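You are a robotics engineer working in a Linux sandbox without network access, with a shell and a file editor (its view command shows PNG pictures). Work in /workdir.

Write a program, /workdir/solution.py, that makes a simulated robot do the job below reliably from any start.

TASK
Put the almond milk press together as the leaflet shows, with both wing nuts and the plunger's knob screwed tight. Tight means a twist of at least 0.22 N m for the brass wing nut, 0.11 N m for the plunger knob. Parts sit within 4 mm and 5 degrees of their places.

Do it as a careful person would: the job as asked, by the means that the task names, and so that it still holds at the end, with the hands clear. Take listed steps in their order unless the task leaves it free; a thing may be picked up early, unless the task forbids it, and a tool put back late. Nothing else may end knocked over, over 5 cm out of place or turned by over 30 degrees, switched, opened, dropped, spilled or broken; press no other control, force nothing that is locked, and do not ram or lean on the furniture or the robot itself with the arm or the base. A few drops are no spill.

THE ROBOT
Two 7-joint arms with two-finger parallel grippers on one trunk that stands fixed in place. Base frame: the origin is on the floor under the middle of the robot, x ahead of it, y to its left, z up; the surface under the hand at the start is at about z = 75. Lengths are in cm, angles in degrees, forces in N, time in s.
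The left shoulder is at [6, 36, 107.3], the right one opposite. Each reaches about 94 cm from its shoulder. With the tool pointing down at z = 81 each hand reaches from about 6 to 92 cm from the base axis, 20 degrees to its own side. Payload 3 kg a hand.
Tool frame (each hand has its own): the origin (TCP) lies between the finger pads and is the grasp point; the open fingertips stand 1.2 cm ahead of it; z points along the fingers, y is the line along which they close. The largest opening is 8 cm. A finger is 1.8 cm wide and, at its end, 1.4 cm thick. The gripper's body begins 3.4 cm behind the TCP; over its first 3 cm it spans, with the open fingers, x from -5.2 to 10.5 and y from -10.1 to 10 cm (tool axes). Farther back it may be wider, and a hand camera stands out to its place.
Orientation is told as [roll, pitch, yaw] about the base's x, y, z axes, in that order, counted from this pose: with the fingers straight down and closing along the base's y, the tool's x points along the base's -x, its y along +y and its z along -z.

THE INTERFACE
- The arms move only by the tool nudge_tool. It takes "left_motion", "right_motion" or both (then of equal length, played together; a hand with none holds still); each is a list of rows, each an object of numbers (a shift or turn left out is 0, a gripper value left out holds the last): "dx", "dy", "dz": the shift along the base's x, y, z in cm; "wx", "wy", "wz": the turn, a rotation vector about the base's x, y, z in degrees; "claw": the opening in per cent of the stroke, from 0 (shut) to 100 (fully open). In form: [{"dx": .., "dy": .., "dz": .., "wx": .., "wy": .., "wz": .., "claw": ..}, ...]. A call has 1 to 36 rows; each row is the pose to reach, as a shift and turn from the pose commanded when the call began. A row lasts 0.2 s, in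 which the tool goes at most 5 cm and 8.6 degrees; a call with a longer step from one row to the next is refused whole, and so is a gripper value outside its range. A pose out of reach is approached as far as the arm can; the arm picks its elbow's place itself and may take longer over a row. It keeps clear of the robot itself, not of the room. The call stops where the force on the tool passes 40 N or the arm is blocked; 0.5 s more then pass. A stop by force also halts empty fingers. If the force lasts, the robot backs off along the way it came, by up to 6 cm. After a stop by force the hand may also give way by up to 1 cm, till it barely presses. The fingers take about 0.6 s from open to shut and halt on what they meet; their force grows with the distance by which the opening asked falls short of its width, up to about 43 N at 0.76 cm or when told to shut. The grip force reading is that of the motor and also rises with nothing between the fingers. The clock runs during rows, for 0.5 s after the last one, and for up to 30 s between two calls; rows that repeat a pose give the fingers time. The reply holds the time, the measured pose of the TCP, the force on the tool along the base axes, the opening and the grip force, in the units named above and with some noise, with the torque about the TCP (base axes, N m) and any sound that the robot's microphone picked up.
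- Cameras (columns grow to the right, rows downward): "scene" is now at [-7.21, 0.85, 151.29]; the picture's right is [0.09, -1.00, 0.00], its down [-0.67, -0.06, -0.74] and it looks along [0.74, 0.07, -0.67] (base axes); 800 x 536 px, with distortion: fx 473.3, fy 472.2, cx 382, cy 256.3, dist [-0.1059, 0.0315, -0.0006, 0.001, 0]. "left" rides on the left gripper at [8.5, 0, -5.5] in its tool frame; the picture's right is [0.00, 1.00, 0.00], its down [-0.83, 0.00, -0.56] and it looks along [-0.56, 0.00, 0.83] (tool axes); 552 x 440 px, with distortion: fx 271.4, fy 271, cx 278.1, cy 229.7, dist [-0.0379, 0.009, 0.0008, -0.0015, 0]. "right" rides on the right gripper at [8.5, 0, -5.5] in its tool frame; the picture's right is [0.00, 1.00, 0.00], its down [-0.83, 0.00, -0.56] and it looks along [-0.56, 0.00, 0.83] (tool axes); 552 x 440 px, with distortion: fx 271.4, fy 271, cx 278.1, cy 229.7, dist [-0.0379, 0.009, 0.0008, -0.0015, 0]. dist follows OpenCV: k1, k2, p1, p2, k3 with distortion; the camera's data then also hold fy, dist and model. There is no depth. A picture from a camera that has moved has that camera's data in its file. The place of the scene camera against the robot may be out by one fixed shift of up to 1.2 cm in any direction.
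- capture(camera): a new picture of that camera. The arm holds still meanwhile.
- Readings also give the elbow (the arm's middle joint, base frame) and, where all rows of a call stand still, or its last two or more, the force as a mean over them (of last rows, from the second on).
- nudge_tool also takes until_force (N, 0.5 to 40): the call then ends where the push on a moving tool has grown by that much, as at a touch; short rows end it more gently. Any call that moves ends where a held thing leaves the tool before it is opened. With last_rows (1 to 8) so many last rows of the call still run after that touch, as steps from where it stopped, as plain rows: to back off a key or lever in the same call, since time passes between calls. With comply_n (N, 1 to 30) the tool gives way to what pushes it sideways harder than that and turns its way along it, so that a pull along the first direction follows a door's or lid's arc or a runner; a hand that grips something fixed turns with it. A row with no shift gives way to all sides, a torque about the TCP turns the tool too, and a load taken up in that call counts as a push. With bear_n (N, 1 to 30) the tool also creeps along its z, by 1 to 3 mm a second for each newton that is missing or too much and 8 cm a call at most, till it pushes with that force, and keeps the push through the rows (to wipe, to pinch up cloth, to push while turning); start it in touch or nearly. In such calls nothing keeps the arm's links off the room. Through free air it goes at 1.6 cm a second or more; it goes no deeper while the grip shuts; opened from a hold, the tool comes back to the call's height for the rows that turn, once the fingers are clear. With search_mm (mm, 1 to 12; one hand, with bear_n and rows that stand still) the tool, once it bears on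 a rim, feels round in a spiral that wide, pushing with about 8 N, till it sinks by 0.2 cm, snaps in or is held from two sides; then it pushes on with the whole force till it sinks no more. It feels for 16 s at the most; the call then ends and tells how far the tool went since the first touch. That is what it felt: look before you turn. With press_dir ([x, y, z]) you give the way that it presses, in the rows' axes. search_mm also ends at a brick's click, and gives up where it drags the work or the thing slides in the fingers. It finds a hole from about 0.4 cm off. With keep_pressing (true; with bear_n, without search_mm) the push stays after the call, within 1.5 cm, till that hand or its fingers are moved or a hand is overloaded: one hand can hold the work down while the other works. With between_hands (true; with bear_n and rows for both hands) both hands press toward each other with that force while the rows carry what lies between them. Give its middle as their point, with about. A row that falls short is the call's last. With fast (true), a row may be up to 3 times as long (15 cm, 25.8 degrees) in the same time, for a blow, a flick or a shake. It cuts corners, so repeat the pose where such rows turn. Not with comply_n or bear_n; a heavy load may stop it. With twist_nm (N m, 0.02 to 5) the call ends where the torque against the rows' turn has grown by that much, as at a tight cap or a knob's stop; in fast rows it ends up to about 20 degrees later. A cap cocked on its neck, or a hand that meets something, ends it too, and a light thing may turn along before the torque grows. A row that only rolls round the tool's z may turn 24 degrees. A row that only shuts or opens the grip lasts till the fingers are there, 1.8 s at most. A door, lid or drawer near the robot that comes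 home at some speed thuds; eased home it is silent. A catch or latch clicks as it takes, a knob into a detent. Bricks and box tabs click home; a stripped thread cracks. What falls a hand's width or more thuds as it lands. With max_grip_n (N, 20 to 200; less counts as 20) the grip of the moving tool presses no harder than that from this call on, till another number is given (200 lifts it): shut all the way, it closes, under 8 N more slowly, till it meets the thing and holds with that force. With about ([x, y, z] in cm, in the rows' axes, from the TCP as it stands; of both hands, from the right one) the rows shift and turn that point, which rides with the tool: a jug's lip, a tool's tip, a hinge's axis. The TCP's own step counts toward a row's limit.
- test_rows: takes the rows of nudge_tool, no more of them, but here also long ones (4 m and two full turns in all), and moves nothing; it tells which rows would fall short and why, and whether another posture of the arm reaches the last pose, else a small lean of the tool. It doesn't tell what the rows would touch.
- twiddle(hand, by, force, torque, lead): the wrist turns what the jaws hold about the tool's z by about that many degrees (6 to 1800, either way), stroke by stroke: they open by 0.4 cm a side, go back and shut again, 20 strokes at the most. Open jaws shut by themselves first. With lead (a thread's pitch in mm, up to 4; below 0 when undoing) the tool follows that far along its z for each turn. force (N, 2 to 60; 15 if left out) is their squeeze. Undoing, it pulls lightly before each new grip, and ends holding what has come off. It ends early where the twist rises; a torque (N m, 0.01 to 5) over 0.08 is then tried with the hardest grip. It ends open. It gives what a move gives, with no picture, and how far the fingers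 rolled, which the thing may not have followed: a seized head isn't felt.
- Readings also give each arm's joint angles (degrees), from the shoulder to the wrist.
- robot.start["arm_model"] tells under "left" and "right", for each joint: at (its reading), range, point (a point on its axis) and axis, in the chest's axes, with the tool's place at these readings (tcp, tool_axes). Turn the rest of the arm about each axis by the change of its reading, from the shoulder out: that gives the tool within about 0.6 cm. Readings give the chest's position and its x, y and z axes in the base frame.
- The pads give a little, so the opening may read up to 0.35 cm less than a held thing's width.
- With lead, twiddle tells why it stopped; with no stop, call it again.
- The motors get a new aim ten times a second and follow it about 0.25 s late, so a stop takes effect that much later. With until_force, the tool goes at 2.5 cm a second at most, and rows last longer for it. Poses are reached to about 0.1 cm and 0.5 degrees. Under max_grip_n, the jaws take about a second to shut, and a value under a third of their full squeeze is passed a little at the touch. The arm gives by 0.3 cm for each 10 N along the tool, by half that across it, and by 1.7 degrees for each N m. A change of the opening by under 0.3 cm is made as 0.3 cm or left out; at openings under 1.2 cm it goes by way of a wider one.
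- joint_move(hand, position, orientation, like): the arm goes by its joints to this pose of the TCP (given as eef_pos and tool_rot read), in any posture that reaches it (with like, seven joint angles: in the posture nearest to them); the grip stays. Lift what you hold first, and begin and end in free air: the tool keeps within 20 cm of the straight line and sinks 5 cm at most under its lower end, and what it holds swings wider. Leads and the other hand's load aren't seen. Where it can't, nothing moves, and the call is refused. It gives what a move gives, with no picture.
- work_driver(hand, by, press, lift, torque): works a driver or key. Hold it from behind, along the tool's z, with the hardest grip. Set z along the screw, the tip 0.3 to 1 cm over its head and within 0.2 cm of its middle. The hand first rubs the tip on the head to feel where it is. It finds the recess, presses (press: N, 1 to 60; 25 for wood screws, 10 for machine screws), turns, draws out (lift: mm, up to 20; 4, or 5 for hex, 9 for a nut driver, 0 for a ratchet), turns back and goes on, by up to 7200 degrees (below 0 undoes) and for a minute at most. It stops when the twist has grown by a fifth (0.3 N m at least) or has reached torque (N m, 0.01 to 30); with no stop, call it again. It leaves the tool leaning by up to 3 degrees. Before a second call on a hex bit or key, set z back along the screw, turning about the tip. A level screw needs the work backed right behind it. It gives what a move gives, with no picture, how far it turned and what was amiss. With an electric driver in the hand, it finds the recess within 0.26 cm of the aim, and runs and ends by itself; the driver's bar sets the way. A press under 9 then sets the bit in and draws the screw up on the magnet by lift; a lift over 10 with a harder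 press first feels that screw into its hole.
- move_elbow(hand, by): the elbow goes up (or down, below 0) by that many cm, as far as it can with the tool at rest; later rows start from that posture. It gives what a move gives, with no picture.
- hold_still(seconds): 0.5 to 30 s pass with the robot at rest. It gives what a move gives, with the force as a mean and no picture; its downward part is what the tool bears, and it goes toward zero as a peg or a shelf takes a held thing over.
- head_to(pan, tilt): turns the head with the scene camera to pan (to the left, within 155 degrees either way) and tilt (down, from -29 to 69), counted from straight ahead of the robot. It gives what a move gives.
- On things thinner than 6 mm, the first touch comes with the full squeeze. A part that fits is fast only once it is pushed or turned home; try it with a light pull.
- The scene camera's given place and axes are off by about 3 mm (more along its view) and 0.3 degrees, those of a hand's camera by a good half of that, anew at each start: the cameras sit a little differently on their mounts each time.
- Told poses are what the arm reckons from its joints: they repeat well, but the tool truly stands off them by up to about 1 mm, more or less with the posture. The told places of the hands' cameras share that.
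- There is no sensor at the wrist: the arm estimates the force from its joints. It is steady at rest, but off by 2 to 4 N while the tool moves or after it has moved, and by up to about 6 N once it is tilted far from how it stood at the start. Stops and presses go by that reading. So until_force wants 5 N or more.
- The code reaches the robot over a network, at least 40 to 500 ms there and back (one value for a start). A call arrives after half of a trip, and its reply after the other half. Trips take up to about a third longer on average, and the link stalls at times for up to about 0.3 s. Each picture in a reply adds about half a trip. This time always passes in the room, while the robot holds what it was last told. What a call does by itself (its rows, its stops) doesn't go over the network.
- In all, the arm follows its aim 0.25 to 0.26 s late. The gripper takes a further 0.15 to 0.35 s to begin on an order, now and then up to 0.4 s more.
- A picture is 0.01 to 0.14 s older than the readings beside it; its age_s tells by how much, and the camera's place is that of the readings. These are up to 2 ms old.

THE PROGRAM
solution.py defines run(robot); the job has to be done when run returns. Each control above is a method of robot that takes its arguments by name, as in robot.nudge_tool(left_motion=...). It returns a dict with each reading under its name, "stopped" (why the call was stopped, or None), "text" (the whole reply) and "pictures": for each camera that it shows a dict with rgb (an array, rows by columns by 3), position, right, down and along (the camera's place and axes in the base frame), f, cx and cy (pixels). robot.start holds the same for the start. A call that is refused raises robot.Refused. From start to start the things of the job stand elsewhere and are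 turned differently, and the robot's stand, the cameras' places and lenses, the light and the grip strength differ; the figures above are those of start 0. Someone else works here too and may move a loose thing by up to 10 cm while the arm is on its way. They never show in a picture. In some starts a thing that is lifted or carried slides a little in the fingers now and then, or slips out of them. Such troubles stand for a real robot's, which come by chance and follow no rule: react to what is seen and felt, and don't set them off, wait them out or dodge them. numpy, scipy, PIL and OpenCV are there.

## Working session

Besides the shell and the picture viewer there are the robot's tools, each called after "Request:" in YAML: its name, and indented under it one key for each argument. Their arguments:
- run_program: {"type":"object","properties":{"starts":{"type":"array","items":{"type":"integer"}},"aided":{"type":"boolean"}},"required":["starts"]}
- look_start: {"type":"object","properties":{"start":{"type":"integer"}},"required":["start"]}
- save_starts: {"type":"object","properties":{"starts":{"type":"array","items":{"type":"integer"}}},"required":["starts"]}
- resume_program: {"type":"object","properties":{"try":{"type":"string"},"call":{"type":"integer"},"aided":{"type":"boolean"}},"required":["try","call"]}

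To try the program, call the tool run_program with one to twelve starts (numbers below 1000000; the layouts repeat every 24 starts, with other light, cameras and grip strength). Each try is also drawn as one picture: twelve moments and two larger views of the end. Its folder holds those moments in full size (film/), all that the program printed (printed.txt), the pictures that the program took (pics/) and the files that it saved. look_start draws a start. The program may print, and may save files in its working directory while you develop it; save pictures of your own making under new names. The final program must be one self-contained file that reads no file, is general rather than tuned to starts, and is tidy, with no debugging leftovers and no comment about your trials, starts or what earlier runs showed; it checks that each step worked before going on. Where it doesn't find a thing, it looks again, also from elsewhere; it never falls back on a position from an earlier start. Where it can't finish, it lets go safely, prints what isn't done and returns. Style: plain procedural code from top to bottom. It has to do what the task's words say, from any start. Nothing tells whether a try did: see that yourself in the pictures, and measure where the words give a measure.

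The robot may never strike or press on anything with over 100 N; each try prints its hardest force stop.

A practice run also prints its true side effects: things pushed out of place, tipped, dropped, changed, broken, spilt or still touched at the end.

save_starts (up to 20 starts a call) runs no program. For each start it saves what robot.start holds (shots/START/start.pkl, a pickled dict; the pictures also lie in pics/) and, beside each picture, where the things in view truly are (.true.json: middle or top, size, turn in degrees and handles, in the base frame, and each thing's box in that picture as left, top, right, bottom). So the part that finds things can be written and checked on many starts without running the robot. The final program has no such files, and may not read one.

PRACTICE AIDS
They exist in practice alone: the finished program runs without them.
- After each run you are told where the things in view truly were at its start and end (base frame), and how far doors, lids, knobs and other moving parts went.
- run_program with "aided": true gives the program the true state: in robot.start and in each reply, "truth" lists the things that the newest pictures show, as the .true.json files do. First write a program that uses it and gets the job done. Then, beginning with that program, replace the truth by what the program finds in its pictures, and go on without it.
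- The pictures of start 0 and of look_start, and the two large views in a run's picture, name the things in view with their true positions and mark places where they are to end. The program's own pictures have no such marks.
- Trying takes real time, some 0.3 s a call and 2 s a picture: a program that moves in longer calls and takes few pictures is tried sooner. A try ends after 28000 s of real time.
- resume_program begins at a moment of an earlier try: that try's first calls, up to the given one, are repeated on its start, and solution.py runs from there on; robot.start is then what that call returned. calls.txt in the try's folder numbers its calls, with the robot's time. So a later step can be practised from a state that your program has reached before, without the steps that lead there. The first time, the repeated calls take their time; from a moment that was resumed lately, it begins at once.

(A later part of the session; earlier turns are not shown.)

```bash
cd /workdir; cat src/10_shapes.py src/20_fit.py src/30_arm.py
```

```text
# ---------------------------------------------------------------- shapes of the parts

FIELD_STEP = 0.04


def outline_field(outline):
    """The signed distance from a flat outline, as a table."""
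    corner = outline.min(0) - 1.5
    width, height = np.ceil((outline.max(0) + 1.5 - corner) / FIELD_STEP).astype(int)
    mask = np.zeros((height, width), np.uint8)
    cv2.fillPoly(mask, [np.round((outline - corner) / FIELD_STEP * 16).astype(np.int32)], 1, shift=4)
    outside = cv2.distanceTransform(1 - mask, cv2.DIST_L2, 5)
    inside = cv2.distanceTransform(mask, cv2.DIST_L2, 5)
    return dict(corner=corner, field=(outside - inside + mask) * FIELD_STEP)


def outline_sides(outline):
    """Each side of an anticlockwise outline: its ends, its outward normal and the normal before it."""
    ends = np.roll(outline, -1, 0)
    along = unit(ends - outline)
    normals = np.c_[along[:, 1], -along[:, 0]]
    return zip(outline, ends, normals, np.roll(normals, 1, 0))


def spread(a, b, step):
    count = max(1, int(round(np.linalg.norm(np.subtract(b, a)) / step)))
    return a + np.subtract(b, a) * ((np.arange(count) + 0.5) / count)[:, None]


def edge_rows(points, tangents, normals_a, normals_b, sharp):
    """Edge samples: place, direction, the normals of the faces that meet, and whether it is a crease."""
    columns = np.broadcast_arrays(points, tangents, normals_a, normals_b)
    return np.c_[np.concatenate(columns, -1).reshape(-1, 12), np.full(columns[0].size // 3, float(sharp))]


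def lathed(profile, step, frame=np.eye(4)):
    """A body of revolution from its anticlockwise (radius, height) profile."""
    profile = np.array(profile, float)

    def swept(flat, angles):
        flat = np.reshape(flat, (-1, 1, 2))
        return np.stack(np.broadcast_arrays(flat[..., 0] * np.cos(angles), flat[..., 0] * np.sin(angles),
                                            flat[..., 1]), -1)

    edges, meridians = [], np.radians(np.arange(0, 360, 10))
    for a, b, normal, before in outline_sides(profile):
        if a[0] > 0:
            around = np.linspace(0, 2 * np.pi, max(12, int(2 * np.pi * a[0] / step)), endpoint=False)
            edges.append(edge_rows(swept(a, around), swept((1, 0), around + np.pi / 2), swept(normal, around),
                                   swept(before, around), normal @ before < 0.6))
        if normal[0] > 0.1:
            edges.append(edge_rows(swept(spread(a, b, step), meridians), swept(unit(b - a), meridians),
                                   swept(normal, meridians - np.pi / 36), swept(normal, meridians + np.pi / 36), False))
    across_axis = np.where(profile[:, :1] == 0, profile - (1, 0), profile)
    return dict(outline_field(across_axis), frame=frame, thickness=None, edges=np.vstack(edges))


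def slab(outline, thickness, step, frame=np.eye(4)):
    """An anticlockwise outline in the xy plane, drawn up along z."""
    outline, edges = np.array(outline, float), []
    for a, b, normal, before in outline_sides(outline):
        for height, face in ((0, -Z), (thickness, Z)):
            edges.append(edge_rows(spread(np.r_[a, height], np.r_[b, height], step), unit(np.r_[b - a, 0]),
                                   np.r_[normal, 0], face, True))
        edges.append(edge_rows(spread(np.r_[a, 0], np.r_[a, thickness], step), Z, np.r_[normal, 0],
                               np.r_[before, 0], normal @ before < 0.6))
    return dict(outline_field(outline), frame=frame, thickness=thickness, edges=np.vstack(edges))


def rectangle(length, width, bevel=0.0):
    x, y = length / 2, width / 2
    if not bevel:
        return [(x, -y), (x, y), (-x, y), (-x, -y)]
    half = [(x - bevel, -y), (x - 0.3 * bevel, 0.3 * bevel - y), (x, bevel - y),
            (x, y - bevel), (x - 0.3 * bevel, y - 0.3 * bevel), (x - bevel, y)]
    return half + [(-u, -v) for u, v in half]


def hole_rim(x, height, radius, face):
    outward = circle(1, 0, 14)
    return edge_rows((x, 0, height) + radius * outward, np.cross(Z, outward), face, face, True)


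def drawn_line(a, b, frame):
    return moved_edges(frame, edge_rows(spread(a, b, 1.5), unit(np.subtract(b, a)), Z, Z, True))


def moved_edges(pose, edges):
    turned = (edges[:, 3:12].reshape(-1, 3) @ pose[:3, :3].T).reshape(-1, 9)
    return np.c_[apply(pose, edges[:, :3]), turned, edges[:, 12]]


def shape(solids, marks=(), colour=None, core=()):
    """Joins solids, and edges that are only drawn on them, into a part that shows its colour at the core points."""
    edges = np.vstack([*marks, *(moved_edges(solid["frame"], solid["edges"]) for solid in solids)])
    middle = (edges[:, :3].min(0) + edges[:, :3].max(0)) / 2
    return dict(solids=solids, marks=list(marks), edges=edges, colour=colour, core=np.reshape(core, (-1, 3)),
                middle=middle, reach=edges[:, :3].max(0) - middle, radius=np.linalg.norm(edges[:, :3] - middle, axis=1).max())


def joined(form, part, pose):
    """A shape with a part added at a pose in its frame."""
    return shape(form["solids"] + [dict(solid, frame=pose @ solid["frame"]) for solid in part["solids"]],
                 form["marks"] + [moved_edges(pose, mark) for mark in part["marks"]], form["colour"], form["core"])


def lattice(xs, ys, zs):
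    return np.array(list(itertools.product(xs, ys, zs)), float)


def circle(radius, height, count=8):
    around = np.arange(count) * 2 * np.pi / count
    return np.c_[radius * np.cos(around), radius * np.sin(around), np.full(count, height)]


def distance_to(kind, pose, points):
    """The signed distance of points from a part."""
    nearest = np.inf
    for solid in SHAPES[kind]["solids"]:
        local = apply(inverse(pose @ solid["frame"]), points)
        round_body = solid["thickness"] is None
        flat = np.stack([np.hypot(local[..., 0], local[..., 1]), local[..., 2]], -1) if round_body else local[..., :2]
        cell = (flat - solid["corner"]) / FIELD_STEP
        within = np.clip(cell, 0, np.array(solid["field"].shape[::-1]) - 1)
        index = (within + 0.5).astype(int)
        gap = solid["field"][index[..., 1], index[..., 0]]
        beyond = np.abs(cell - within) * FIELD_STEP
        gap = np.where(beyond.any(-1), np.hypot(beyond.max(-1) + gap, beyond.min(-1)), gap)
        if not round_body:
            over = np.abs(local[..., 2] - solid["thickness"] / 2) - solid["thickness"] / 2
            gap = np.where((gap > 0) & (over > 0), np.hypot(gap, over), np.maximum(gap, over))
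        nearest = np.minimum(nearest, gap)
    return nearest


# Each part's frame has its origin under its middle and z up as it is built in. x runs along the
# line of the posts, the stand's bar, the crossbar and the wings.
POST_X = 7.8
BASE_TOP = 2.2
POST_TOP = 18.0
BOARD_TOP = 1.0
POST = [(0, BASE_TOP), (0.4, BASE_TOP), (0.4, POST_TOP - 0.3), (0.28, POST_TOP), (0, POST_TOP)]
RING = [(5.36 + 0.21 * np.cos(angle), BASE_TOP + 0.1 + 0.21 * np.sin(angle)) for angle in np.arange(8) * np.pi / 4]
WING = [(0.7, 0.23), (1.68, 0.63), (1.85, 1.63), (1.76, 1.92), (1.56, 2.07), (0.95, 2.01), (0.69, 1.17)]
WING_FRAME = turn(X, 90) @ shift(z=-0.195)
PAGE_FRAME = turn(Y, -57) @ shift(16.4, 0, -0.3)
PANEL_LINES = ([((-14.4, y, 0.3), (11.5, y, 0.3)) for y in range(-20, 21, 10)]
               + [((x, -20, 0.3), (x, 20, 0.3)) for x in np.linspace(-14.4, 11.5, 4)])

SHAPES = dict(
    base=shape([slab(rectangle(19.9, 13.4), 1.85, 0.9, shift(z=0.12)), lathed(RING, 0.7),
                lathed(POST, 0.7, shift(POST_X)), lathed(POST, 0.7, shift(-POST_X))],
               colour="beech", core=lattice((-8.8, -6.2, 6.2, 8.8), (-5.5, -3.8, 3.8, 5.5), (1.9,))),
    bowl=shape([lathed([(0, 0), (4.94, 0), (5.62, 4.36), (5.46, 4.44), (4.74, 0.26), (0, 0.26)], 0.6)]),
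    stand=shape([lathed([(3.19, 0), (4.53, 0), (4.53, 1.95), (4.24, 2), (3.98, 1.76), (3.98, 1.12), (3.19, 1.14)], 0.6),
                 slab(rectangle(6.25, 0.8), 1.12, 0.4)], colour="pale", core=circle(3.9, 1.1)),
    disc=shape([lathed([(0, 0), (3.75, 0), (3.88, 0.2), (0.69, 0.2), (0.69, 1.43), (0.54, 1.6), (0, 1.6)], 0.3)],
               colour="pale", core=np.r_[circle(3.4, 0.1), circle(1.2, 0.1, 4)]),
    cylinder=shape([lathed([(3.62, 0), (3.89, 0), (3.88, 7.36), (3.56, 7.36)], 0.5)]),
    plunger=shape([lathed([(0, 0), (3.53, 0), (3.54, 2.16), (0.5, 2.16), (0.5, 15.1), (0.4, 15.2), (0.4, 16.62),
                           (0.28, 16.75), (0, 16.75)], 0.5)], colour="pale", core=circle(2.6, 1.5)),
    sleeve=shape([lathed([(0.44, 0), (0.87, 0), (0.875, 12.8), (0.44, 12.72)], 0.35)],
                 colour="black", core=lattice((0,), (0,), np.linspace(0.8, 12, 8))),
    crossbar=shape([slab(rectangle(19.45, 3.55, 0.66), 1.58, 0.6)],
                   [hole_rim(x, height, radius, face) for x, radius in ((-POST_X, 0.49), (0, 0.6), (POST_X, 0.49))
                    for height, face in ((0, -Z), (1.58, Z))],
                   colour="walnut", core=lattice((-8.8, -5.5, -2, 2, 5.5, 8.8), (-1, 1), (0.8,))),
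    nut=shape([lathed([(0.62, 0), (0.845, 0), (0.845, 1.085), (0.415, 1.085), (0.415, 0.1)], 0.15),
               slab(WING, 0.39, 0.15, WING_FRAME), slab(WING, 0.39, 0.15, turn(Z, 180) @ WING_FRAME)],
              colour="brass", core=np.r_[circle(0.55, 0.3, 4), lattice((-1.35, 1.35), (0,), (0.9, 1.35, 1.8))]),
    knob=shape([lathed([(0, 0), (1.05, 0), (1.05, 1.3), (1.95, 1.65), (1.97, 3), (1.75, 3.3), (1, 3.53), (0, 3.6)], 0.25)],
               colour="walnut", core=np.r_[circle(1.4, 2.4, 6), circle(0.5, 0.5, 3), circle(0.5, 3.1, 3)]),
    board=shape([slab(rectangle(28, 29), 0.85, 1.0)],
                colour="bamboo", core=lattice((-13, -4, 4, 13), (-13.5, -4, 4, 13.5), (0.9,))),
    tip=shape([lathed([(0, -1.3), (0.4, -1.3), (0.4, -0.15), (0.28, 0), (0, 0)], 0.12)]),
    peg=shape([lathed([(0, 0), (0.4, 0), (0.4, 2), (0, 2)], 0.5)]),
    leaflet=shape([slab(rectangle(30.4, 41.4), 0.3, 1.5, PAGE_FRAME)], [drawn_line(a, b, PAGE_FRAME) for a, b in PANEL_LINES]),
)

# The range of each colour in log red/green, log green/blue and log brightness against the picture's.
COLOURS = dict(beech=((0.21, 0.28), (0.24, 0.42), (-0.8, 0.2)), bamboo=((0.13, 0.195), (0.24, 0.44), (-0.9, 0.3)),
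               walnut=((0.24, 0.42), (0.1, 0.28), (-1.8, -0.55)), brass=((0.08, 0.55), (0.55, 9), (-2, 1)),
               black=((-0.05, 0.16), (-0.08, 0.22), (-9, -1.05)), pale=((-0.04, 0.06), (-0.05, 0.1), (-1, 1)))


# ---------------------------------------------------------------- fitting shapes to pictures

def to_pixels(view, points):
    local = apply(view["inverse"], points)
    flat = local[..., :2] / np.maximum(local[..., 2:], 0.1)
    x, y = np.moveaxis(np.clip(flat, -1.6, 1.6), -1, 0)
    k1, k2, p1, p2, k3 = view["dist"]
    r2 = x * x + y * y
    scale = 1 + r2 * (k1 + r2 * (k2 + r2 * k3))
    return np.stack([x * scale + 2 * p1 * x * y + p2 * (r2 + 2 * x * x),
                     y * scale + 2 * p2 * x * y + p1 * (r2 + 2 * y * y)], -1) * view["focal"] + view["centre"]


def to_level(view, pixels, height):
    """Where the rays through pixels meet a level plane."""
    flat = (np.asarray(pixels, float).reshape(-1, 1, 2) - view["centre"]) / view["focal"]
    flat = cv2.undistortPoints(flat, np.eye(3), view["dist"])[:, 0]
    rays = np.c_[flat, np.ones(len(flat))] @ view["pose"][:3, :3].T
    eye = view["pose"][:3, 3]
    return eye + rays * ((height - eye[2]) / np.minimum(rays[:, 2], -1e-3))[:, None]


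def sample(image, pixels):
    flat = np.reshape(pixels, (-1, pixels.shape[-2], 2)).astype(np.float32)
    values = cv2.remap(image, flat, None, cv2.INTER_LINEAR, borderMode=cv2.BORDER_REPLICATE)
    return values.reshape(pixels.shape[:-1] + image.shape[2:])


def colour_cast(rgb):
    """The colour that grey things have in a picture."""
    pixels, cast = rgb[::3, ::3].reshape(-1, 3) + 1.0, np.ones(3)
    pixels = pixels[(pixels[:, 1] > np.percentile(pixels[:, 1], 40)) & (pixels.max(1) < 250)]
    for share in (70, 50, 35):
        saturation = (pixels / cast).max(1) / (pixels / cast).min(1)
        greys = pixels[saturation <= np.percentile(saturation, share)]
        cast = np.median(greys / greys[:, 1:2], 0)
    return cast


def make_view(picture, pose, cast=1.0):
    """A picture with its camera; its tones are the brightness and two colour differences."""
    smooth = cv2.GaussianBlur(((picture["rgb"] + 1.0) / cast).astype(np.float32), (0, 0), 0.6)
    red, green, blue = np.moveaxis(smooth / np.float32(np.percentile(smooth[..., 1], 75)), -1, 0)
    tones = np.dstack([(red + green + blue) / 3, red - blue, 1.5 * (red - green)])
    hues = np.log(np.dstack([red / green, green / blue, green]))
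    height, width = red.shape
    free = np.zeros((height, width), np.float32)
    free[3:-3, 3:-3] = 1
    return dict(rgb=picture["rgb"], tones=tones, hues=hues, free=free, pose=pose, inverse=inverse(pose),
                focal=np.array([picture["f"], picture.get("fy", picture["f"])]),
                centre=np.array([picture["cx"], picture["cy"]]), dist=np.array(picture.get("dist", np.zeros(5)), float))


def hidden_by(kind, pose, points, eye):
    """Which points a part hides from the eye."""
    middle, radius = apply(pose, SHAPES[kind]["middle"]), SHAPES[kind]["radius"]
    rays = unit(eye - points)
    nearest = np.sum((middle - points) * rays, 1)
    half = np.sqrt(np.maximum(radius ** 2 - np.sum((middle - points) ** 2, 1) + nearest ** 2, 0))
    travelled, end = np.maximum(nearest - half, 0.12), nearest + half
    hidden = np.zeros(len(points), bool)
    going = np.flatnonzero((half > 0) & (travelled < end))
    while len(going):
        gap = distance_to(kind, pose, points[going] + rays[going] * travelled[going, None])
        hidden[going] = gap < -0.03
        travelled[going] += np.maximum(gap, 0.1)
        going = going[~hidden[going] & (travelled[going] < end[going])]
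    return hidden


def facing_edges(kind, pose, eye):
    """The creases and outlines of a part that face the eye."""
    edges = SHAPES[kind]["edges"]
    toward = apply(inverse(pose), eye) - edges[:, :3]
    front_a, front_b = np.sum(edges[:, 6:9] * toward, 1) > 0, np.sum(edges[:, 9:12] * toward, 1) > 0
    return edges[(front_a != front_b) | (front_a & (edges[:, 12] > 0))]


def seen_edges(kind, pose, view, others=(), masked=True):
    """The edge samples that a view shows, given the other parts about."""
    eye = view["pose"][:3, 3]
    edges = facing_edges(kind, pose, eye)
    if masked and len(edges):
        edges = edges[sample(view["free"], to_pixels(view, apply(pose, edges[:, :3]))) > 0.99]
    for other, other_pose in [(kind, pose), *others]:
        lifted = apply(pose, edges[:, :3] + 0.04 * (edges[:, 6:9] + edges[:, 9:12]))
        edges = edges[~hidden_by(other, other_pose, lifted, eye)]
    return edges


def edge_pixels(view, pose, edges):
    """The pixels of edge samples, and the picture's directions along and across them."""
    pixels = to_pixels(view, apply(pose, edges[:, :3]))
    along = unit(to_pixels(view, apply(pose, edges[:, :3] + 0.02 * edges[:, 3:6])) - pixels)
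    return pixels, along, along[:, ::-1] * (1, -1)


def nearest_edges(view, pixels, along, across, reach):
    """For each sample, how far across it the picture's edge lies, and how strong that is."""
    steps = np.arange(-np.ceil(reach) - 1, np.ceil(reach) + 1.1, 0.5)
    line = pixels[:, None] + across[:, None] * steps[:, None]
    tones = sum(sample(view["tones"], line + side * along[:, None]) for side in (-1.2, 0, 1.2)) / 3
    slope = np.linalg.norm(tones[:, 2:] - tones[:, :-2], axis=-1)
    before, here, after = slope[:, :-2], slope[:, 1:-1], slope[:, 2:]
    steps = steps[2:-2]
    merit = np.sqrt(here) * np.exp(-0.5 * (steps / (0.7 * reach)) ** 2) * ((here >= before) & (here > after))
    best = np.arange(len(pixels)), merit.argmax(1)
    bend = np.maximum(2 * here[best] - before[best] - after[best], 1e-6)
    offset = steps[best[1]] + np.clip(0.25 * (after[best] - before[best]) / bend, -0.25, 0.25)
    return offset, here[best] * (merit[best] > 0)


def edge_support(view, pose, edges):
    """From 0 to 1 for each sample: whether the picture has an edge there that runs the same way."""
    pixels, along, across = edge_pixels(view, pose, edges)
    offset, strength = nearest_edges(view, pixels, along, across, 1.5)
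    found = pixels + offset[:, None] * across
    lengthwise = np.linalg.norm(sample(view["tones"], found + along) - sample(view["tones"], found - along), axis=-1) / 2
    clean = np.maximum(strength - 1.5 * lengthwise, 0)
    return clean ** 2 / (clean ** 2 + 0.02 ** 2) * np.exp(-0.5 * (offset / 0.9) ** 2)


def fit(kind, pose, views, others=(), reaches=(6, 4, 2.5, 2, 1.5), slack=(2, 2, 2, 20, 20, 20), anchor=None):
    """Moves a pose until the part's edges lie on those of the pictures; gives the pose and a score from 0 to 1.

    slack tells how far the part is expected to lie from the anchor, along and about the base's axes.
    """
    anchor = pose if anchor is None else anchor
    middle = SHAPES[kind]["middle"]
    stiffness = 1 / (np.array(slack, float) * np.r_[np.ones(3), np.full(3, np.pi / 180)]) ** 2
    for number, reach in enumerate(np.repeat(reaches, 2)):
        if number % 4 == 0:
            seen = [(view, seen_edges(kind, pose, view, others)) for view in views]
            seen = [(view, edges) for view, edges in seen if len(edges) >= 8]
        if not seen:
            return pose, 0.0
        pivot = apply(pose, middle)
        normal = np.diag(stiffness)
        pull = stiffness * np.r_[apply(anchor, middle) - pivot, np.radians(turn_between(pose, anchor))]
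        for view, edges in seen:
            pixels, along, across = edge_pixels(view, pose, edges)
            offset, strength = nearest_edges(view, pixels, along, across, reach)
            points = apply(pose, edges[:, :3])
            by_shift = np.sum((to_pixels(view, points + 0.01 * np.eye(3)[:, None]) - pixels) * across, -1).T / 0.01
            rows = np.c_[by_shift, np.cross(points - pivot, by_shift)]
            weight = strength / (strength + 0.04) / (1 + (offset / (0.35 * reach)) ** 2) ** 2 / reach
            normal = normal + rows.T @ (rows * weight[:, None])
            pull = pull + rows.T @ (weight * offset)
        step = np.linalg.solve(normal, pull)
        pose = shift(*step[:3]) @ turned_about(pose, turn(np.degrees(step[3:])), pivot)
    return pose, float(np.concatenate([edge_support(view, pose, edges) for view, edges in seen]).mean())


def colour_match(hues, colour):
    low, high = np.array(COLOURS[colour], np.float32).T
    outside = np.maximum(np.maximum(low - hues, hues - high), 0) / np.float32([0.03, 0.06, 0.25])
    return np.exp(-np.sum(outside ** 2, -1))


def colour_score(kind, pose, views, others=()):
    """From 0 to 1: whether the views show the part's colour where it would be."""
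    matches = []
    for view in views if SHAPES[kind]["colour"] else ():
        points = apply(pose, SHAPES[kind]["core"])
        pixels = to_pixels(view, points)
        seen = sample(view["free"], pixels) > 0.99
        for other, other_pose in others:
            seen &= ~hidden_by(other, other_pose, points, view["pose"][:3, 3])
        matches.extend(colour_match(sample(view["hues"], pixels), SHAPES[kind]["colour"])[seen])
    return float(np.mean(matches)) if matches else 1.0


# ---------------------------------------------------------------- the arm and the hand

DOWN = np.diag([-1.0, 1.0, -1.0, 1.0])
SIDE = dict(left=1, right=-1)
UPPER_ARM, FOREARM, WRIST_OFFSET, WRIST_TO_TCP = 32.66, 39.28, 8.8, 20.7
FULL_OPENING = 8.0


def balls(xs, ys, zs, radius):
    return np.array([(x, y, z, radius) for x in xs for y in ys for z in zs], float)


FINGER = np.vstack([balls((-0.6, 0, 0.6), (0.3, 1.1), (-0.3, 0.3, 0.9), 0.3), balls((-0.5, 0.5), (1.45,), (-1.4,), 0.5),
                    balls((-0.3, 0.3), (1.7,), (-2.6,), 0.8)])
HAND_BODY = np.vstack([balls((-1.1, 1.1), np.linspace(-9.3, 9.3, 14), (-4.3,), 0.9),
                       balls((0,), np.linspace(-8.2, 8.2, 10), (-6.2, -9), 2.1),
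                       balls((-4.8, -3.3), (-1.3, 0, 1.3), (-4.95, -6.3, -7.7), 0.5),
                       balls((9.1,), (0,), (-6.4,), 2.1), balls((4, 6), (0,), (-8.5,), 1.0),
                       balls((-2.2, 2.2), (-2.2, 2.2), (-12.5,), 1.7), balls((0,), (-7, 7), (-13,), 2.3),
                       balls((0,), (0,), (-15, -19, -23, -27), 4.7)])


def hand_balls(opening):
    """The hand as balls (x, y, z, radius) in the tool's frame."""
    finger = FINGER + (0, opening / 2, 0, 0)
    return np.vstack([finger, finger * (1, -1, 1, 1), HAND_BODY])


def posture(hand, poses):
    """How the arm stands, elbow up, for each of some tool poses."""
    shoulder = np.array([6, 36 * SIDE[hand], 107.3])
    pointing = poses[:, :3, 2]
    hub = poses[:, :3, 3] - WRIST_TO_TCP * pointing

    def square_to(vectors, axes):
        return unit(vectors - axes * np.sum(vectors * axes, 1, keepdims=True))

    def signed_angle(a, b, axes):
        return np.degrees(np.arctan2(np.sum(np.cross(a, b) * axes, 1), np.sum(a * b, 1)))

    outward = square_to(hub - shoulder + 20 * Z, pointing)
    for _ in range(8):
        wrist = hub - WRIST_OFFSET * outward
        span = np.linalg.norm(wrist - shoulder, axis=1, keepdims=True)
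        ahead = (wrist - shoulder) / span
        above = square_to(Z, ahead)
        cosine = np.clip((UPPER_ARM ** 2 + span ** 2 - FOREARM ** 2) / (2 * UPPER_ARM * span), -1, 1)
        elbow = shoulder + UPPER_ARM * (cosine * ahead + np.sqrt(1 - cosine ** 2) * above)
        hinge = np.cross(above, ahead)
        forearm = unit(unit(wrist - elbow) + 0.215 * np.cross(hinge, unit(wrist - elbow)))
        # With the wrist nearly straight the elbow gives way, and the wrist keeps to the arm's plane.
        across = forearm - pointing * np.sum(forearm * pointing, 1, keepdims=True)
        straight = np.maximum(0.45 - np.linalg.norm(across, axis=1, keepdims=True), 0)
        outward = unit(outward + 2 * unit(across + 2 * straight * np.cross(pointing, hinge)))
    bend_axis = np.cross(outward, pointing)
    roll = SIDE[hand] * signed_angle(-poses[:, :3, 0], outward, pointing)
    return dict(span=span[:, 0], wrist=wrist, forearm=forearm, inward=-SIDE[hand] * bend_axis,
                swing=signed_angle(hinge, bend_axis, forearm), bend=signed_angle(forearm, pointing, bend_axis),
                roll=(roll + 225) % 360 - 225)


def strain(hand, poses):
    """0 where the arm is at ease, 1 and more where it is out of reach or at a joint's limit."""
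    arm = posture(hand, poses)
    return np.max([0 * arm["span"], (arm["span"] - 65) / 6.2, (34 - arm["span"]) / 8, (30 - arm["bend"]) / 35,
                   (arm["bend"] - 135) / 25, (np.abs(arm["swing"]) - 70) / 45, (np.abs(arm["roll"] + 45) - 110) / 40], 0)


def arm_balls(hand, poses, opening):
    """The centres of the balls of hand, wrist and forearm for each pose, and their radii."""
    arm, local = posture(hand, poses), hand_balls(opening)
    links = np.array([(0, 0, 5.8), (0, 4, 5.8), (0, 8, 5.6), (8, 8, 5), (16, 6, 5.5), (24, 0, 6.5)])
    centres = (arm["wrist"][:, None] - links[:, :1] * arm["forearm"][:, None] + links[:, 1:2] * arm["inward"][:, None])
    return np.concatenate([carried(poses, local[:, :3]), centres], 1), np.r_[local[:, 3], links[:, 2]]


def carried(poses, points):
    return points @ poses[:, :3, :3].transpose(0, 2, 1) + poses[:, None, :3, 3]
```

```bash
cd /workdir; cat src/40_robot.py src/45_find.py
```

```text
# ---------------------------------------------------------------- driving the robot

CAMERA_MOUNT = shift(8.5, 0, -5.5) @ turn(Y, -34.24) @ turn(Z, 90)
PAD_EDGES = [((0.96, 4.15, 0.91), (0.96, 4.8, 0.91)), ((0.96, 4.883, 0.8), (0.96, 4.883, -0.35)),
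             ((0.76, 4.8, -0.556), (-0.54, 4.8, -0.556)), ((-0.49, 4.15, -0.725), (-0.49, 4.65, -0.725))]
SHAPES["pads"] = dict(shape([], [edge_rows(spread(np.multiply(a, mirror), np.multiply(b, mirror), 0.07),
                                           unit(np.subtract(b, a) * mirror), X, X, True)
                                 for a, b in PAD_EDGES for mirror in ((1, 1, 1), (1, -1, 1))]),
                      middle=CAMERA_MOUNT[:3, 3], radius=0)

# The latest readings, and what has been measured about the cameras and the pose readings.
READING = {}
CAMERA_FIX = {}
COLOUR_CAST = {}
READING_BIAS = {}


def command(robot, name, **arguments):
    reply = getattr(robot, name)(**arguments)
    READING.update(reply)
    if "left the tool" in (reply["stopped"] or ""):
        READING.update(robot.hold_still(seconds=1.5))
    return reply


def read_pose(hand):
    axes = Rotation.from_euler("xyz", READING[hand + "_tool_rot"], degrees=True).as_matrix()
    return pose_at(READING[hand + "_eef_pos"], axes) @ DOWN


def offset_between(a, b):
    return np.r_[b[:3, 3] - a[:3, 3], turn_between(a, b)]


def offset_by(pose, offset):
    return shift(*offset[:3]) @ turned_about(pose, turn(offset[3:]), pose[:3, 3])


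def tool_pose(hand):
    """The tool's pose in the frame that the hand's camera reports in."""
    return offset_by(read_pose(hand), np.mean(READING_BIAS[hand][-6:], 0))


def opening_of(hand):
    return READING[hand + "_grip_width"]


def camera_pose(picture):
    axes = np.array([picture["right"], picture["down"], picture["along"]], float).T
    return pose_at(picture["position"], Rotation.from_matrix(axes).as_matrix())


def calibrate_hand_camera(hand, picture):
    """Finds how the camera sits on its mount from where it sees the open fingers' pads."""
    view = make_view(picture, CAMERA_MOUNT)
    tries = [fit("pads", pose_at(start), [view], slack=(0.3, 0.3, 0.3, 0.17, 0.17, 0.17), anchor=np.eye(4))
             for start in 0.2 * np.r_[np.eye(3), -np.eye(3)]]
    pads, score = max(tries, key=lambda result: result[1])
    CAMERA_FIX[hand] = inverse(pads) @ CAMERA_MOUNT
    COLOUR_CAST[hand] = colour_cast(picture["rgb"])
    return score


def hand_view(hand, picture, opening):
    tool = camera_pose(picture) @ inverse(CAMERA_MOUNT)
    view = dict(make_view(picture, tool @ CAMERA_FIX[hand], COLOUR_CAST[hand]), tool=tool)
    pad = itertools.product((-0.95, 0.95), (-0.05, 1.5), (-0.65, 1.25))
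    stem = itertools.product((-1.1, 1.1), (0.6, 2.6), (-3.4, -2.0))
    neck = itertools.product((-1.0, 1.0), (0.8, 1.5), (-0.6,))
    for block in (np.array(list(pad)), np.array([*stem, *neck])):
        for side in (1, -1):
            corners = to_pixels(view, apply(tool, (block + (0, opening / 2, 0)) * (1, side, 1)))
            cv2.fillConvexPoly(view["free"], cv2.convexHull(corners.astype(np.int32)), 0)
    view["free"] = cv2.erode(view["free"], np.ones((3, 3), np.uint8))
    return view


def look(robot, hand):
    picture = robot.capture(camera=hand)["pictures"][hand]
    view = hand_view(hand, picture, opening_of(hand))
    READING_BIAS[hand].append(offset_between(read_pose(hand), view["tool"]))
    return view


def line_between(a, b, step=3.0, turn_step=7.0, wind=0):
    """Poses from a (left out) to b; wind adds whole turns about the tool's z."""
    swing = aligning(a[:3, 2], b[:3, 2])
    roll = turn_between(np.eye(4), inverse(swing @ a) @ b)[2] + 360 * wind
    swing = turn_between(np.eye(4), swing)
    travel = b[:3, 3] - a[:3, 3]
    count = int(np.ceil(max(np.linalg.norm(travel) / step, np.hypot(np.linalg.norm(swing), roll) / turn_step, 1)))
    return [pose_at(a[:3, 3] + part * travel, (turn(swing, part) @ a @ turn(Z, roll * part))[:3, :3])
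            for part in np.arange(1, count + 1) / count]


def row_of(offset):
    return dict(zip(("dx", "dy", "dz", "wx", "wy", "wz"), map(float, offset)))


def rows_for(start, poses, opening=None):
    rows = [row_of(offset_between(start, pose)) for pose in poses]
    if opening is not None:
        rows = [dict(row, claw=float(np.clip(100 * opening / FULL_OPENING, 0, 100))) for row in rows]
    return rows


def follow(robot, hand, poses, opening=None, **options):
    """Plays a path; gives the reason if it was stopped."""
    start = tool_pose(hand)
    for first in range(0, len(poses), 22):
        piece = poses[first:first + 22]
        stopped = command(robot, "nudge_tool", **{hand + "_motion": rows_for(start, piece, opening)}, **options)["stopped"]
        if stopped:
            return stopped
        start = piece[-1]
    return None


def move(robot, hand, target, step=3.0, opening=None, **options):
    return follow(robot, hand, line_between(tool_pose(hand), target, step), opening, **options)


def is_near(a, b, distance, angle):
    offset = offset_between(a, b)
    return np.linalg.norm(offset[:3]) < distance and np.linalg.norm(offset[3:]) < angle


def move_exactly(robot, hand, target):
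    """Moves, and makes up for what the arm fell short; tells whether it got there."""
    for _ in range(3):
        if is_near(tool_pose(hand), target, 0.035, 0.2):
            break
        if move(robot, hand, target, 2.0):
            return False
    return is_near(tool_pose(hand), target, 0.2, 1.0)


def feel_down(robot, hand, depth, step=0.3, force=6):
    """Lowers the tool by depth, or till it meets something; gives how far it fell short."""
    start = tool_pose(hand)
    move(robot, hand, shift(z=-depth) @ start, step, until_force=force)
    return depth - (start[2, 3] - tool_pose(hand)[2, 3])


def rise(robot, hand, height, step=1.5):
    return move(robot, hand, shift(z=height) @ tool_pose(hand), step)


def set_jaws(robot, hand, opening, **options):
    command(robot, "nudge_tool", **{hand + "_motion": rows_for(np.eye(4), [np.eye(4)] * 2, opening)}, **options)
    return opening_of(hand)


# ---------------------------------------------------------------- finding things on the table

TABLE = 75.0
EDGE_WAYS = 8

# The pose of each thing that has been found, by name; a name begins with the thing's kind.
WORLD = {}

# The part in the hand: its name, the hand, and its pose in the tool's frame.
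LOAD = {}

# How each kind may lie: its tilts about its own x, and the turn after which it looks the same.
AS_LAID_OUT = dict(crossbar=[(0, 180)], nut=[(90, 360), (122, 360)], knob=[(0, 0), (180, 0), (99, 360)])
AS_FALLEN = dict(bowl=[(180, 0)], stand=[(180, 0)], disc=[(158, 360)], cylinder=[(180, 0), (90, 360)],
                 plunger=[(102, 360)], sleeve=[(90, 180)], crossbar=[(90, 180)],
                 nut=[(0, 180), (65, 360), (140, 360), (180, 180)])
ON_THE_TABLE = ("press", "board", "leaflet")
PLATFORMS = dict(board=(14, 14.5, BOARD_TOP), press=(9.95, 6.7, 2.0))
TIPS = np.array([np.eye(4)] + [turn(axis, angle) for angle in range(2, 17, 2) for axis in circle(1, 0, 16)])


def kind_of(name):
    return name.split()[0]


def middle_of(name, pose=None):
    return apply(WORLD[name] if pose is None else pose, SHAPES[kind_of(name)]["middle"])


def things_near(point, reach, skip=()):
    """The kinds and poses of the things round a point, and of what is in the hand."""
    return [(kind_of(name), pose) for name, pose in WORLD.items() if name not in skip and kind_of(name) != "board"
            and (name == LOAD.get("name") or np.linalg.norm(middle_of(name) - point) < reach + SHAPES[kind_of(name)]["radius"])]


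def level_at(points):
    """The height of the table under points, or of a board or the base on it."""
    level = np.full(np.shape(points)[:-1], TABLE)
    for name in WORLD:
        if kind_of(name) in PLATFORMS:
            *reach, height = PLATFORMS[kind_of(name)]
            level[np.all(np.abs(apply(inverse(WORLD[name]), points)[..., :2]) < reach, -1)] = TABLE + height
    return level


def lying(kind, axes):
    """The pose with these axes in which a part rests on the plane z = 0, its middle over the origin."""
    x, y, _ = apply(axes, SHAPES[kind]["middle"])
    return shift(-x, -y, -apply(axes, SHAPES[kind]["edges"][:, :3])[:, 2].min()) @ axes


def settled(kind, pose):
    """The pose at rest nearest to a pose: level, or tipped over a board's edge."""
    points, middle = apply(pose, SHAPES[kind]["edges"][:, :3]), middle_of(kind, pose)
    tipped = carried(TIPS, points[points[:, 2] < points[:, 2].min() + 2.2] - middle) + middle
    lifts = (level_at(tipped) - tipped[..., 2]).max(1)
    return shift(z=lifts.min()) @ turned_about(pose, TIPS[lifts.argmin()], middle)


def resting_poses(kind, fallen):
    step = min(20, 65 / SHAPES[kind]["radius"])
    if kind in ON_THE_TABLE:
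        return [turn(Z, heading) for heading in np.arange(*(-15, 15) if kind == "leaflet" else (0, 180), step)]
    ways = AS_LAID_OUT.get(kind, [(0, 0)]) + (AS_FALLEN.get(kind, []) if fallen else [])
    poses = [lying(kind, turn(Z, heading) @ turn(X, tilt))
             for tilt, period in ways for heading in np.arange(0, max(period, 1), step)]
    if kind in ("plunger", "cylinder"):
        poses += [lying(kind, turn(Z, heading) @ turn(X, 9)) for heading in range(0, 360, 45)]
    return poses


def search_maps(view):
    """Pictures without distortion: one of the edges for each way they may run, one for each colour, and the mask."""
    if "maps" not in view:
        by_x, by_y = (cv2.Sobel(view["tones"], -1, *order, scale=0.125) for order in ((1, 0), (0, 1)))
        doubled = np.sum(by_x ** 2 - by_y ** 2 + 2j * by_x * by_y, -1)
        edges = doubled / (np.sum(by_x ** 2 + by_y ** 2, -1) + 0.03 ** 2)
        maps = []
        for way in range(EDGE_WAYS):
            along = np.real(edges * np.exp(-2j * np.pi * way / EDGE_WAYS)).astype(np.float32)
            along = cv2.GaussianBlur(cv2.dilate(np.maximum(2 * along - np.abs(edges), 0), np.ones((3, 3))), (0, 0), 0.8)
            maps.append(along - 0.6 * cv2.GaussianBlur(along, (0, 0), 6))
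        maps += [colour_match(view["hues"], colour) for colour in COLOURS] + [1]
        lens = np.diag(np.r_[view["focal"], 1]) + np.outer(np.r_[view["centre"], 0], Z)
        table = cv2.initUndistortRectifyMap(lens, view["dist"], None, lens, view["free"].shape[::-1], cv2.CV_32FC1)
        view["maps"] = np.array([cv2.remap(np.float32(layer * view["free"]), *table, cv2.INTER_LINEAR) for layer in maps])
        view["maps"][:, [0, -1]] = view["maps"][:, :, [0, -1]] = 0
    return view["maps"]


def read_maps(view, places, points, layers):
    """What the maps hold at points set off from each of some places, and whether the view shows them."""
    maps = search_maps(view)
    local = np.float32(apply(view["inverse"], places))[:, None] + np.float32(points @ view["pose"][:3, :3])
    pixels = local[..., :2] / np.maximum(local[..., 2:], 1) * np.float32(view["focal"]) + np.float32(view["centre"] + 0.5)
    columns, rows = (np.clip(pixels[..., axis], 0, maps.shape[2 - axis] - 1).astype(int) for axis in (0, 1))
    return maps[layers, rows, columns], maps[-1, rows, columns]


def views_of(point, views, count):
    """The nearest views that have a point in their picture."""
    showing = [view for view in views if np.all(np.abs(to_pixels(view, point) / view["centre"] - 1) < 0.97)]
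    return sorted(showing, key=lambda view: np.linalg.norm(view["pose"][:3, 3] - point))[:count]


def colour_at(kind, places, points, views):
    layer = EDGE_WAYS + list(COLOURS).index(SHAPES[kind]["colour"])
    match, seen = np.sum([read_maps(view, places, points, layer) for view in views], (0, 3))
    return match / (seen + 0.3)


def edges_at(kind, places, pose, views):
    totals = np.zeros((2, len(places)))
    placed = pose_at(places.mean(0)) @ pose
    for view in views:
        edges = seen_edges(kind, placed, view, masked=False)
        if len(edges):
            edges = edges[np.linspace(0, len(edges) - 1, 70).astype(int)]
            across = edge_pixels(view, placed, edges)[2]
            ways = np.round(np.arctan2(across[:, 1], across[:, 0]) / np.pi * EDGE_WAYS).astype(int) % EDGE_WAYS
            totals += np.sum(read_maps(view, places, apply(pose, edges[:, :3]), ways), 2)
    return totals[0] / (totals[1] + 20)


def likely_poses(kind, views, area, fallen, count):
    """Tries the part at every place of an area (two corners) in every way it may lie; gives the best few poses."""
    form, poses, found = SHAPES[kind], resting_poses(kind, fallen), []
    step, side = (0.6, 18) if kind in ON_THE_TABLE else (0.4, 12)
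    for x, y in itertools.product(*(np.arange(low, high - step, side) for low, high in zip(*area))):
        places = lattice(np.arange(x, min(x + side, area[1][0]), step), np.arange(y, min(y + side, area[1][1]), step), (0,))
        places[:, 2] = TABLE if kind in ON_THE_TABLE else level_at(places)
        near = views_of(places.mean(0), views, 4) or views[-1:]
        if form["colour"] and kind not in ON_THE_TABLE:
            middles = np.unique(np.round([apply(pose, form["core"].mean(0)) * Z for pose in poses]), axis=0)
            places = places[np.max([colour_at(kind, places, middle[None], near) for middle in middles], 0) > 0.15]
        for pose in poses if len(places) else ():
            colour = colour_at(kind, places, apply(pose, form["core"]), near) if form["colour"] else np.ones(len(places))
            coloured = colour > max(0.3, 0.7 * colour.max())
            if coloured.any():
                scores = edges_at(kind, places[coloured], pose, near) * colour[coloured]
                found += [(scores[index], pose_at(places[coloured][index]) @ pose) for index in np.argsort(-scores)[:12]]
    best = []
    for _, pose in sorted(found, key=lambda entry: -entry[0]):
        alike = [other for other in best
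                 if np.linalg.norm(middle_of(kind, other) - middle_of(kind, pose)) < min(0.6 * form["radius"], 3)]
        if len(alike) < (6 if kind == "nut" else 3) and all(np.linalg.norm(turn_between(other, pose)) > 25 for other in alike):
            best.append(pose)
        if len(best) == count:
            break
    return best


def fit_among(name, pose, views, slack, reaches=(4, 2.5, 1.5)):
    """Fits a thing with the others in the way; gives its pose and its score."""
    return fit(kind_of(name), pose, views, things_near(middle_of(name, pose), 15, [name]), reaches, slack)


def best_of(results):
    return max(results, key=lambda result: result[1])


def fit_at_rest(name, pose, views):
    """Fits a thing that lies on the table or a board, or on the edge of one; a wrong colour lowers its score."""
    kind = kind_of(name)
    if kind in ON_THE_TABLE:
        return fit_among(name, pose, views, (0.5, 0.5, 0.003, 0.02, 0.02, 3), (6, 4, 2.5, 1.5))
    if kind == "nut":
        pose, score = fit_among(name, pose, views, (1, 1, 0.08, 10, 10, 20), (4, 2.5, 2, 1.5))
    else:
        pose, score = fit_among(name, pose, views, (1, 1, 0.03, 2, 2, 20))
        rest = settled(kind, pose)
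        if np.linalg.norm(turn_between(rest, pose)) > 2.5 or abs(rest[2, 3] - pose[2, 3]) > 0.1:
            pose, score = best_of([(pose, score), fit_among(name, rest, views, (1, 1, 0.03, 2, 2, 20))])
    others = things_near(middle_of(name, pose), 15, [name])
    return pose, score * min(1.0, 0.4 + colour_score(kind, pose, views, others))


def stands_free(name, pose):
    """Whether a thing at this pose would be clear of all others."""
    points = apply(pose, SHAPES[kind_of(name)]["edges"][::5, :3])
    return all(np.mean(distance_to(kind_of(other), WORLD[other], points) < 0.2) < 0.12 for other in WORLD
               if other != name and (kind_of(other) == "board") == (kind_of(name) == "board"))


def around(point, reach):
    return np.subtract(point[:2], reach), np.add(point[:2], reach)


def find(name, views, area, fallen=False):
    """The best pose for a thing in an area, and its score."""
    kind, results = kind_of(name), [(None, 0.0, [])]
    for pose in likely_poses(kind, views, area, fallen, 12 if kind == "nut" else 9):
        near = views_of(middle_of(kind, pose) * (1, 1, 0) + TABLE * Z, views, 4) or views[-1:]
        for heading in range(0, 180, 20) if kind == "stand" and stands_free(name, pose) else (0,):
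            result = fit_at_rest(name, pose @ turn(Z, heading), near)
            if stands_free(name, result[0]):
                results.append((*result, near))
    pose, score, near = best_of(results)
    return best_of([(pose, score), fit_at_rest(name, pose, near)]) if near else (pose, score)
```

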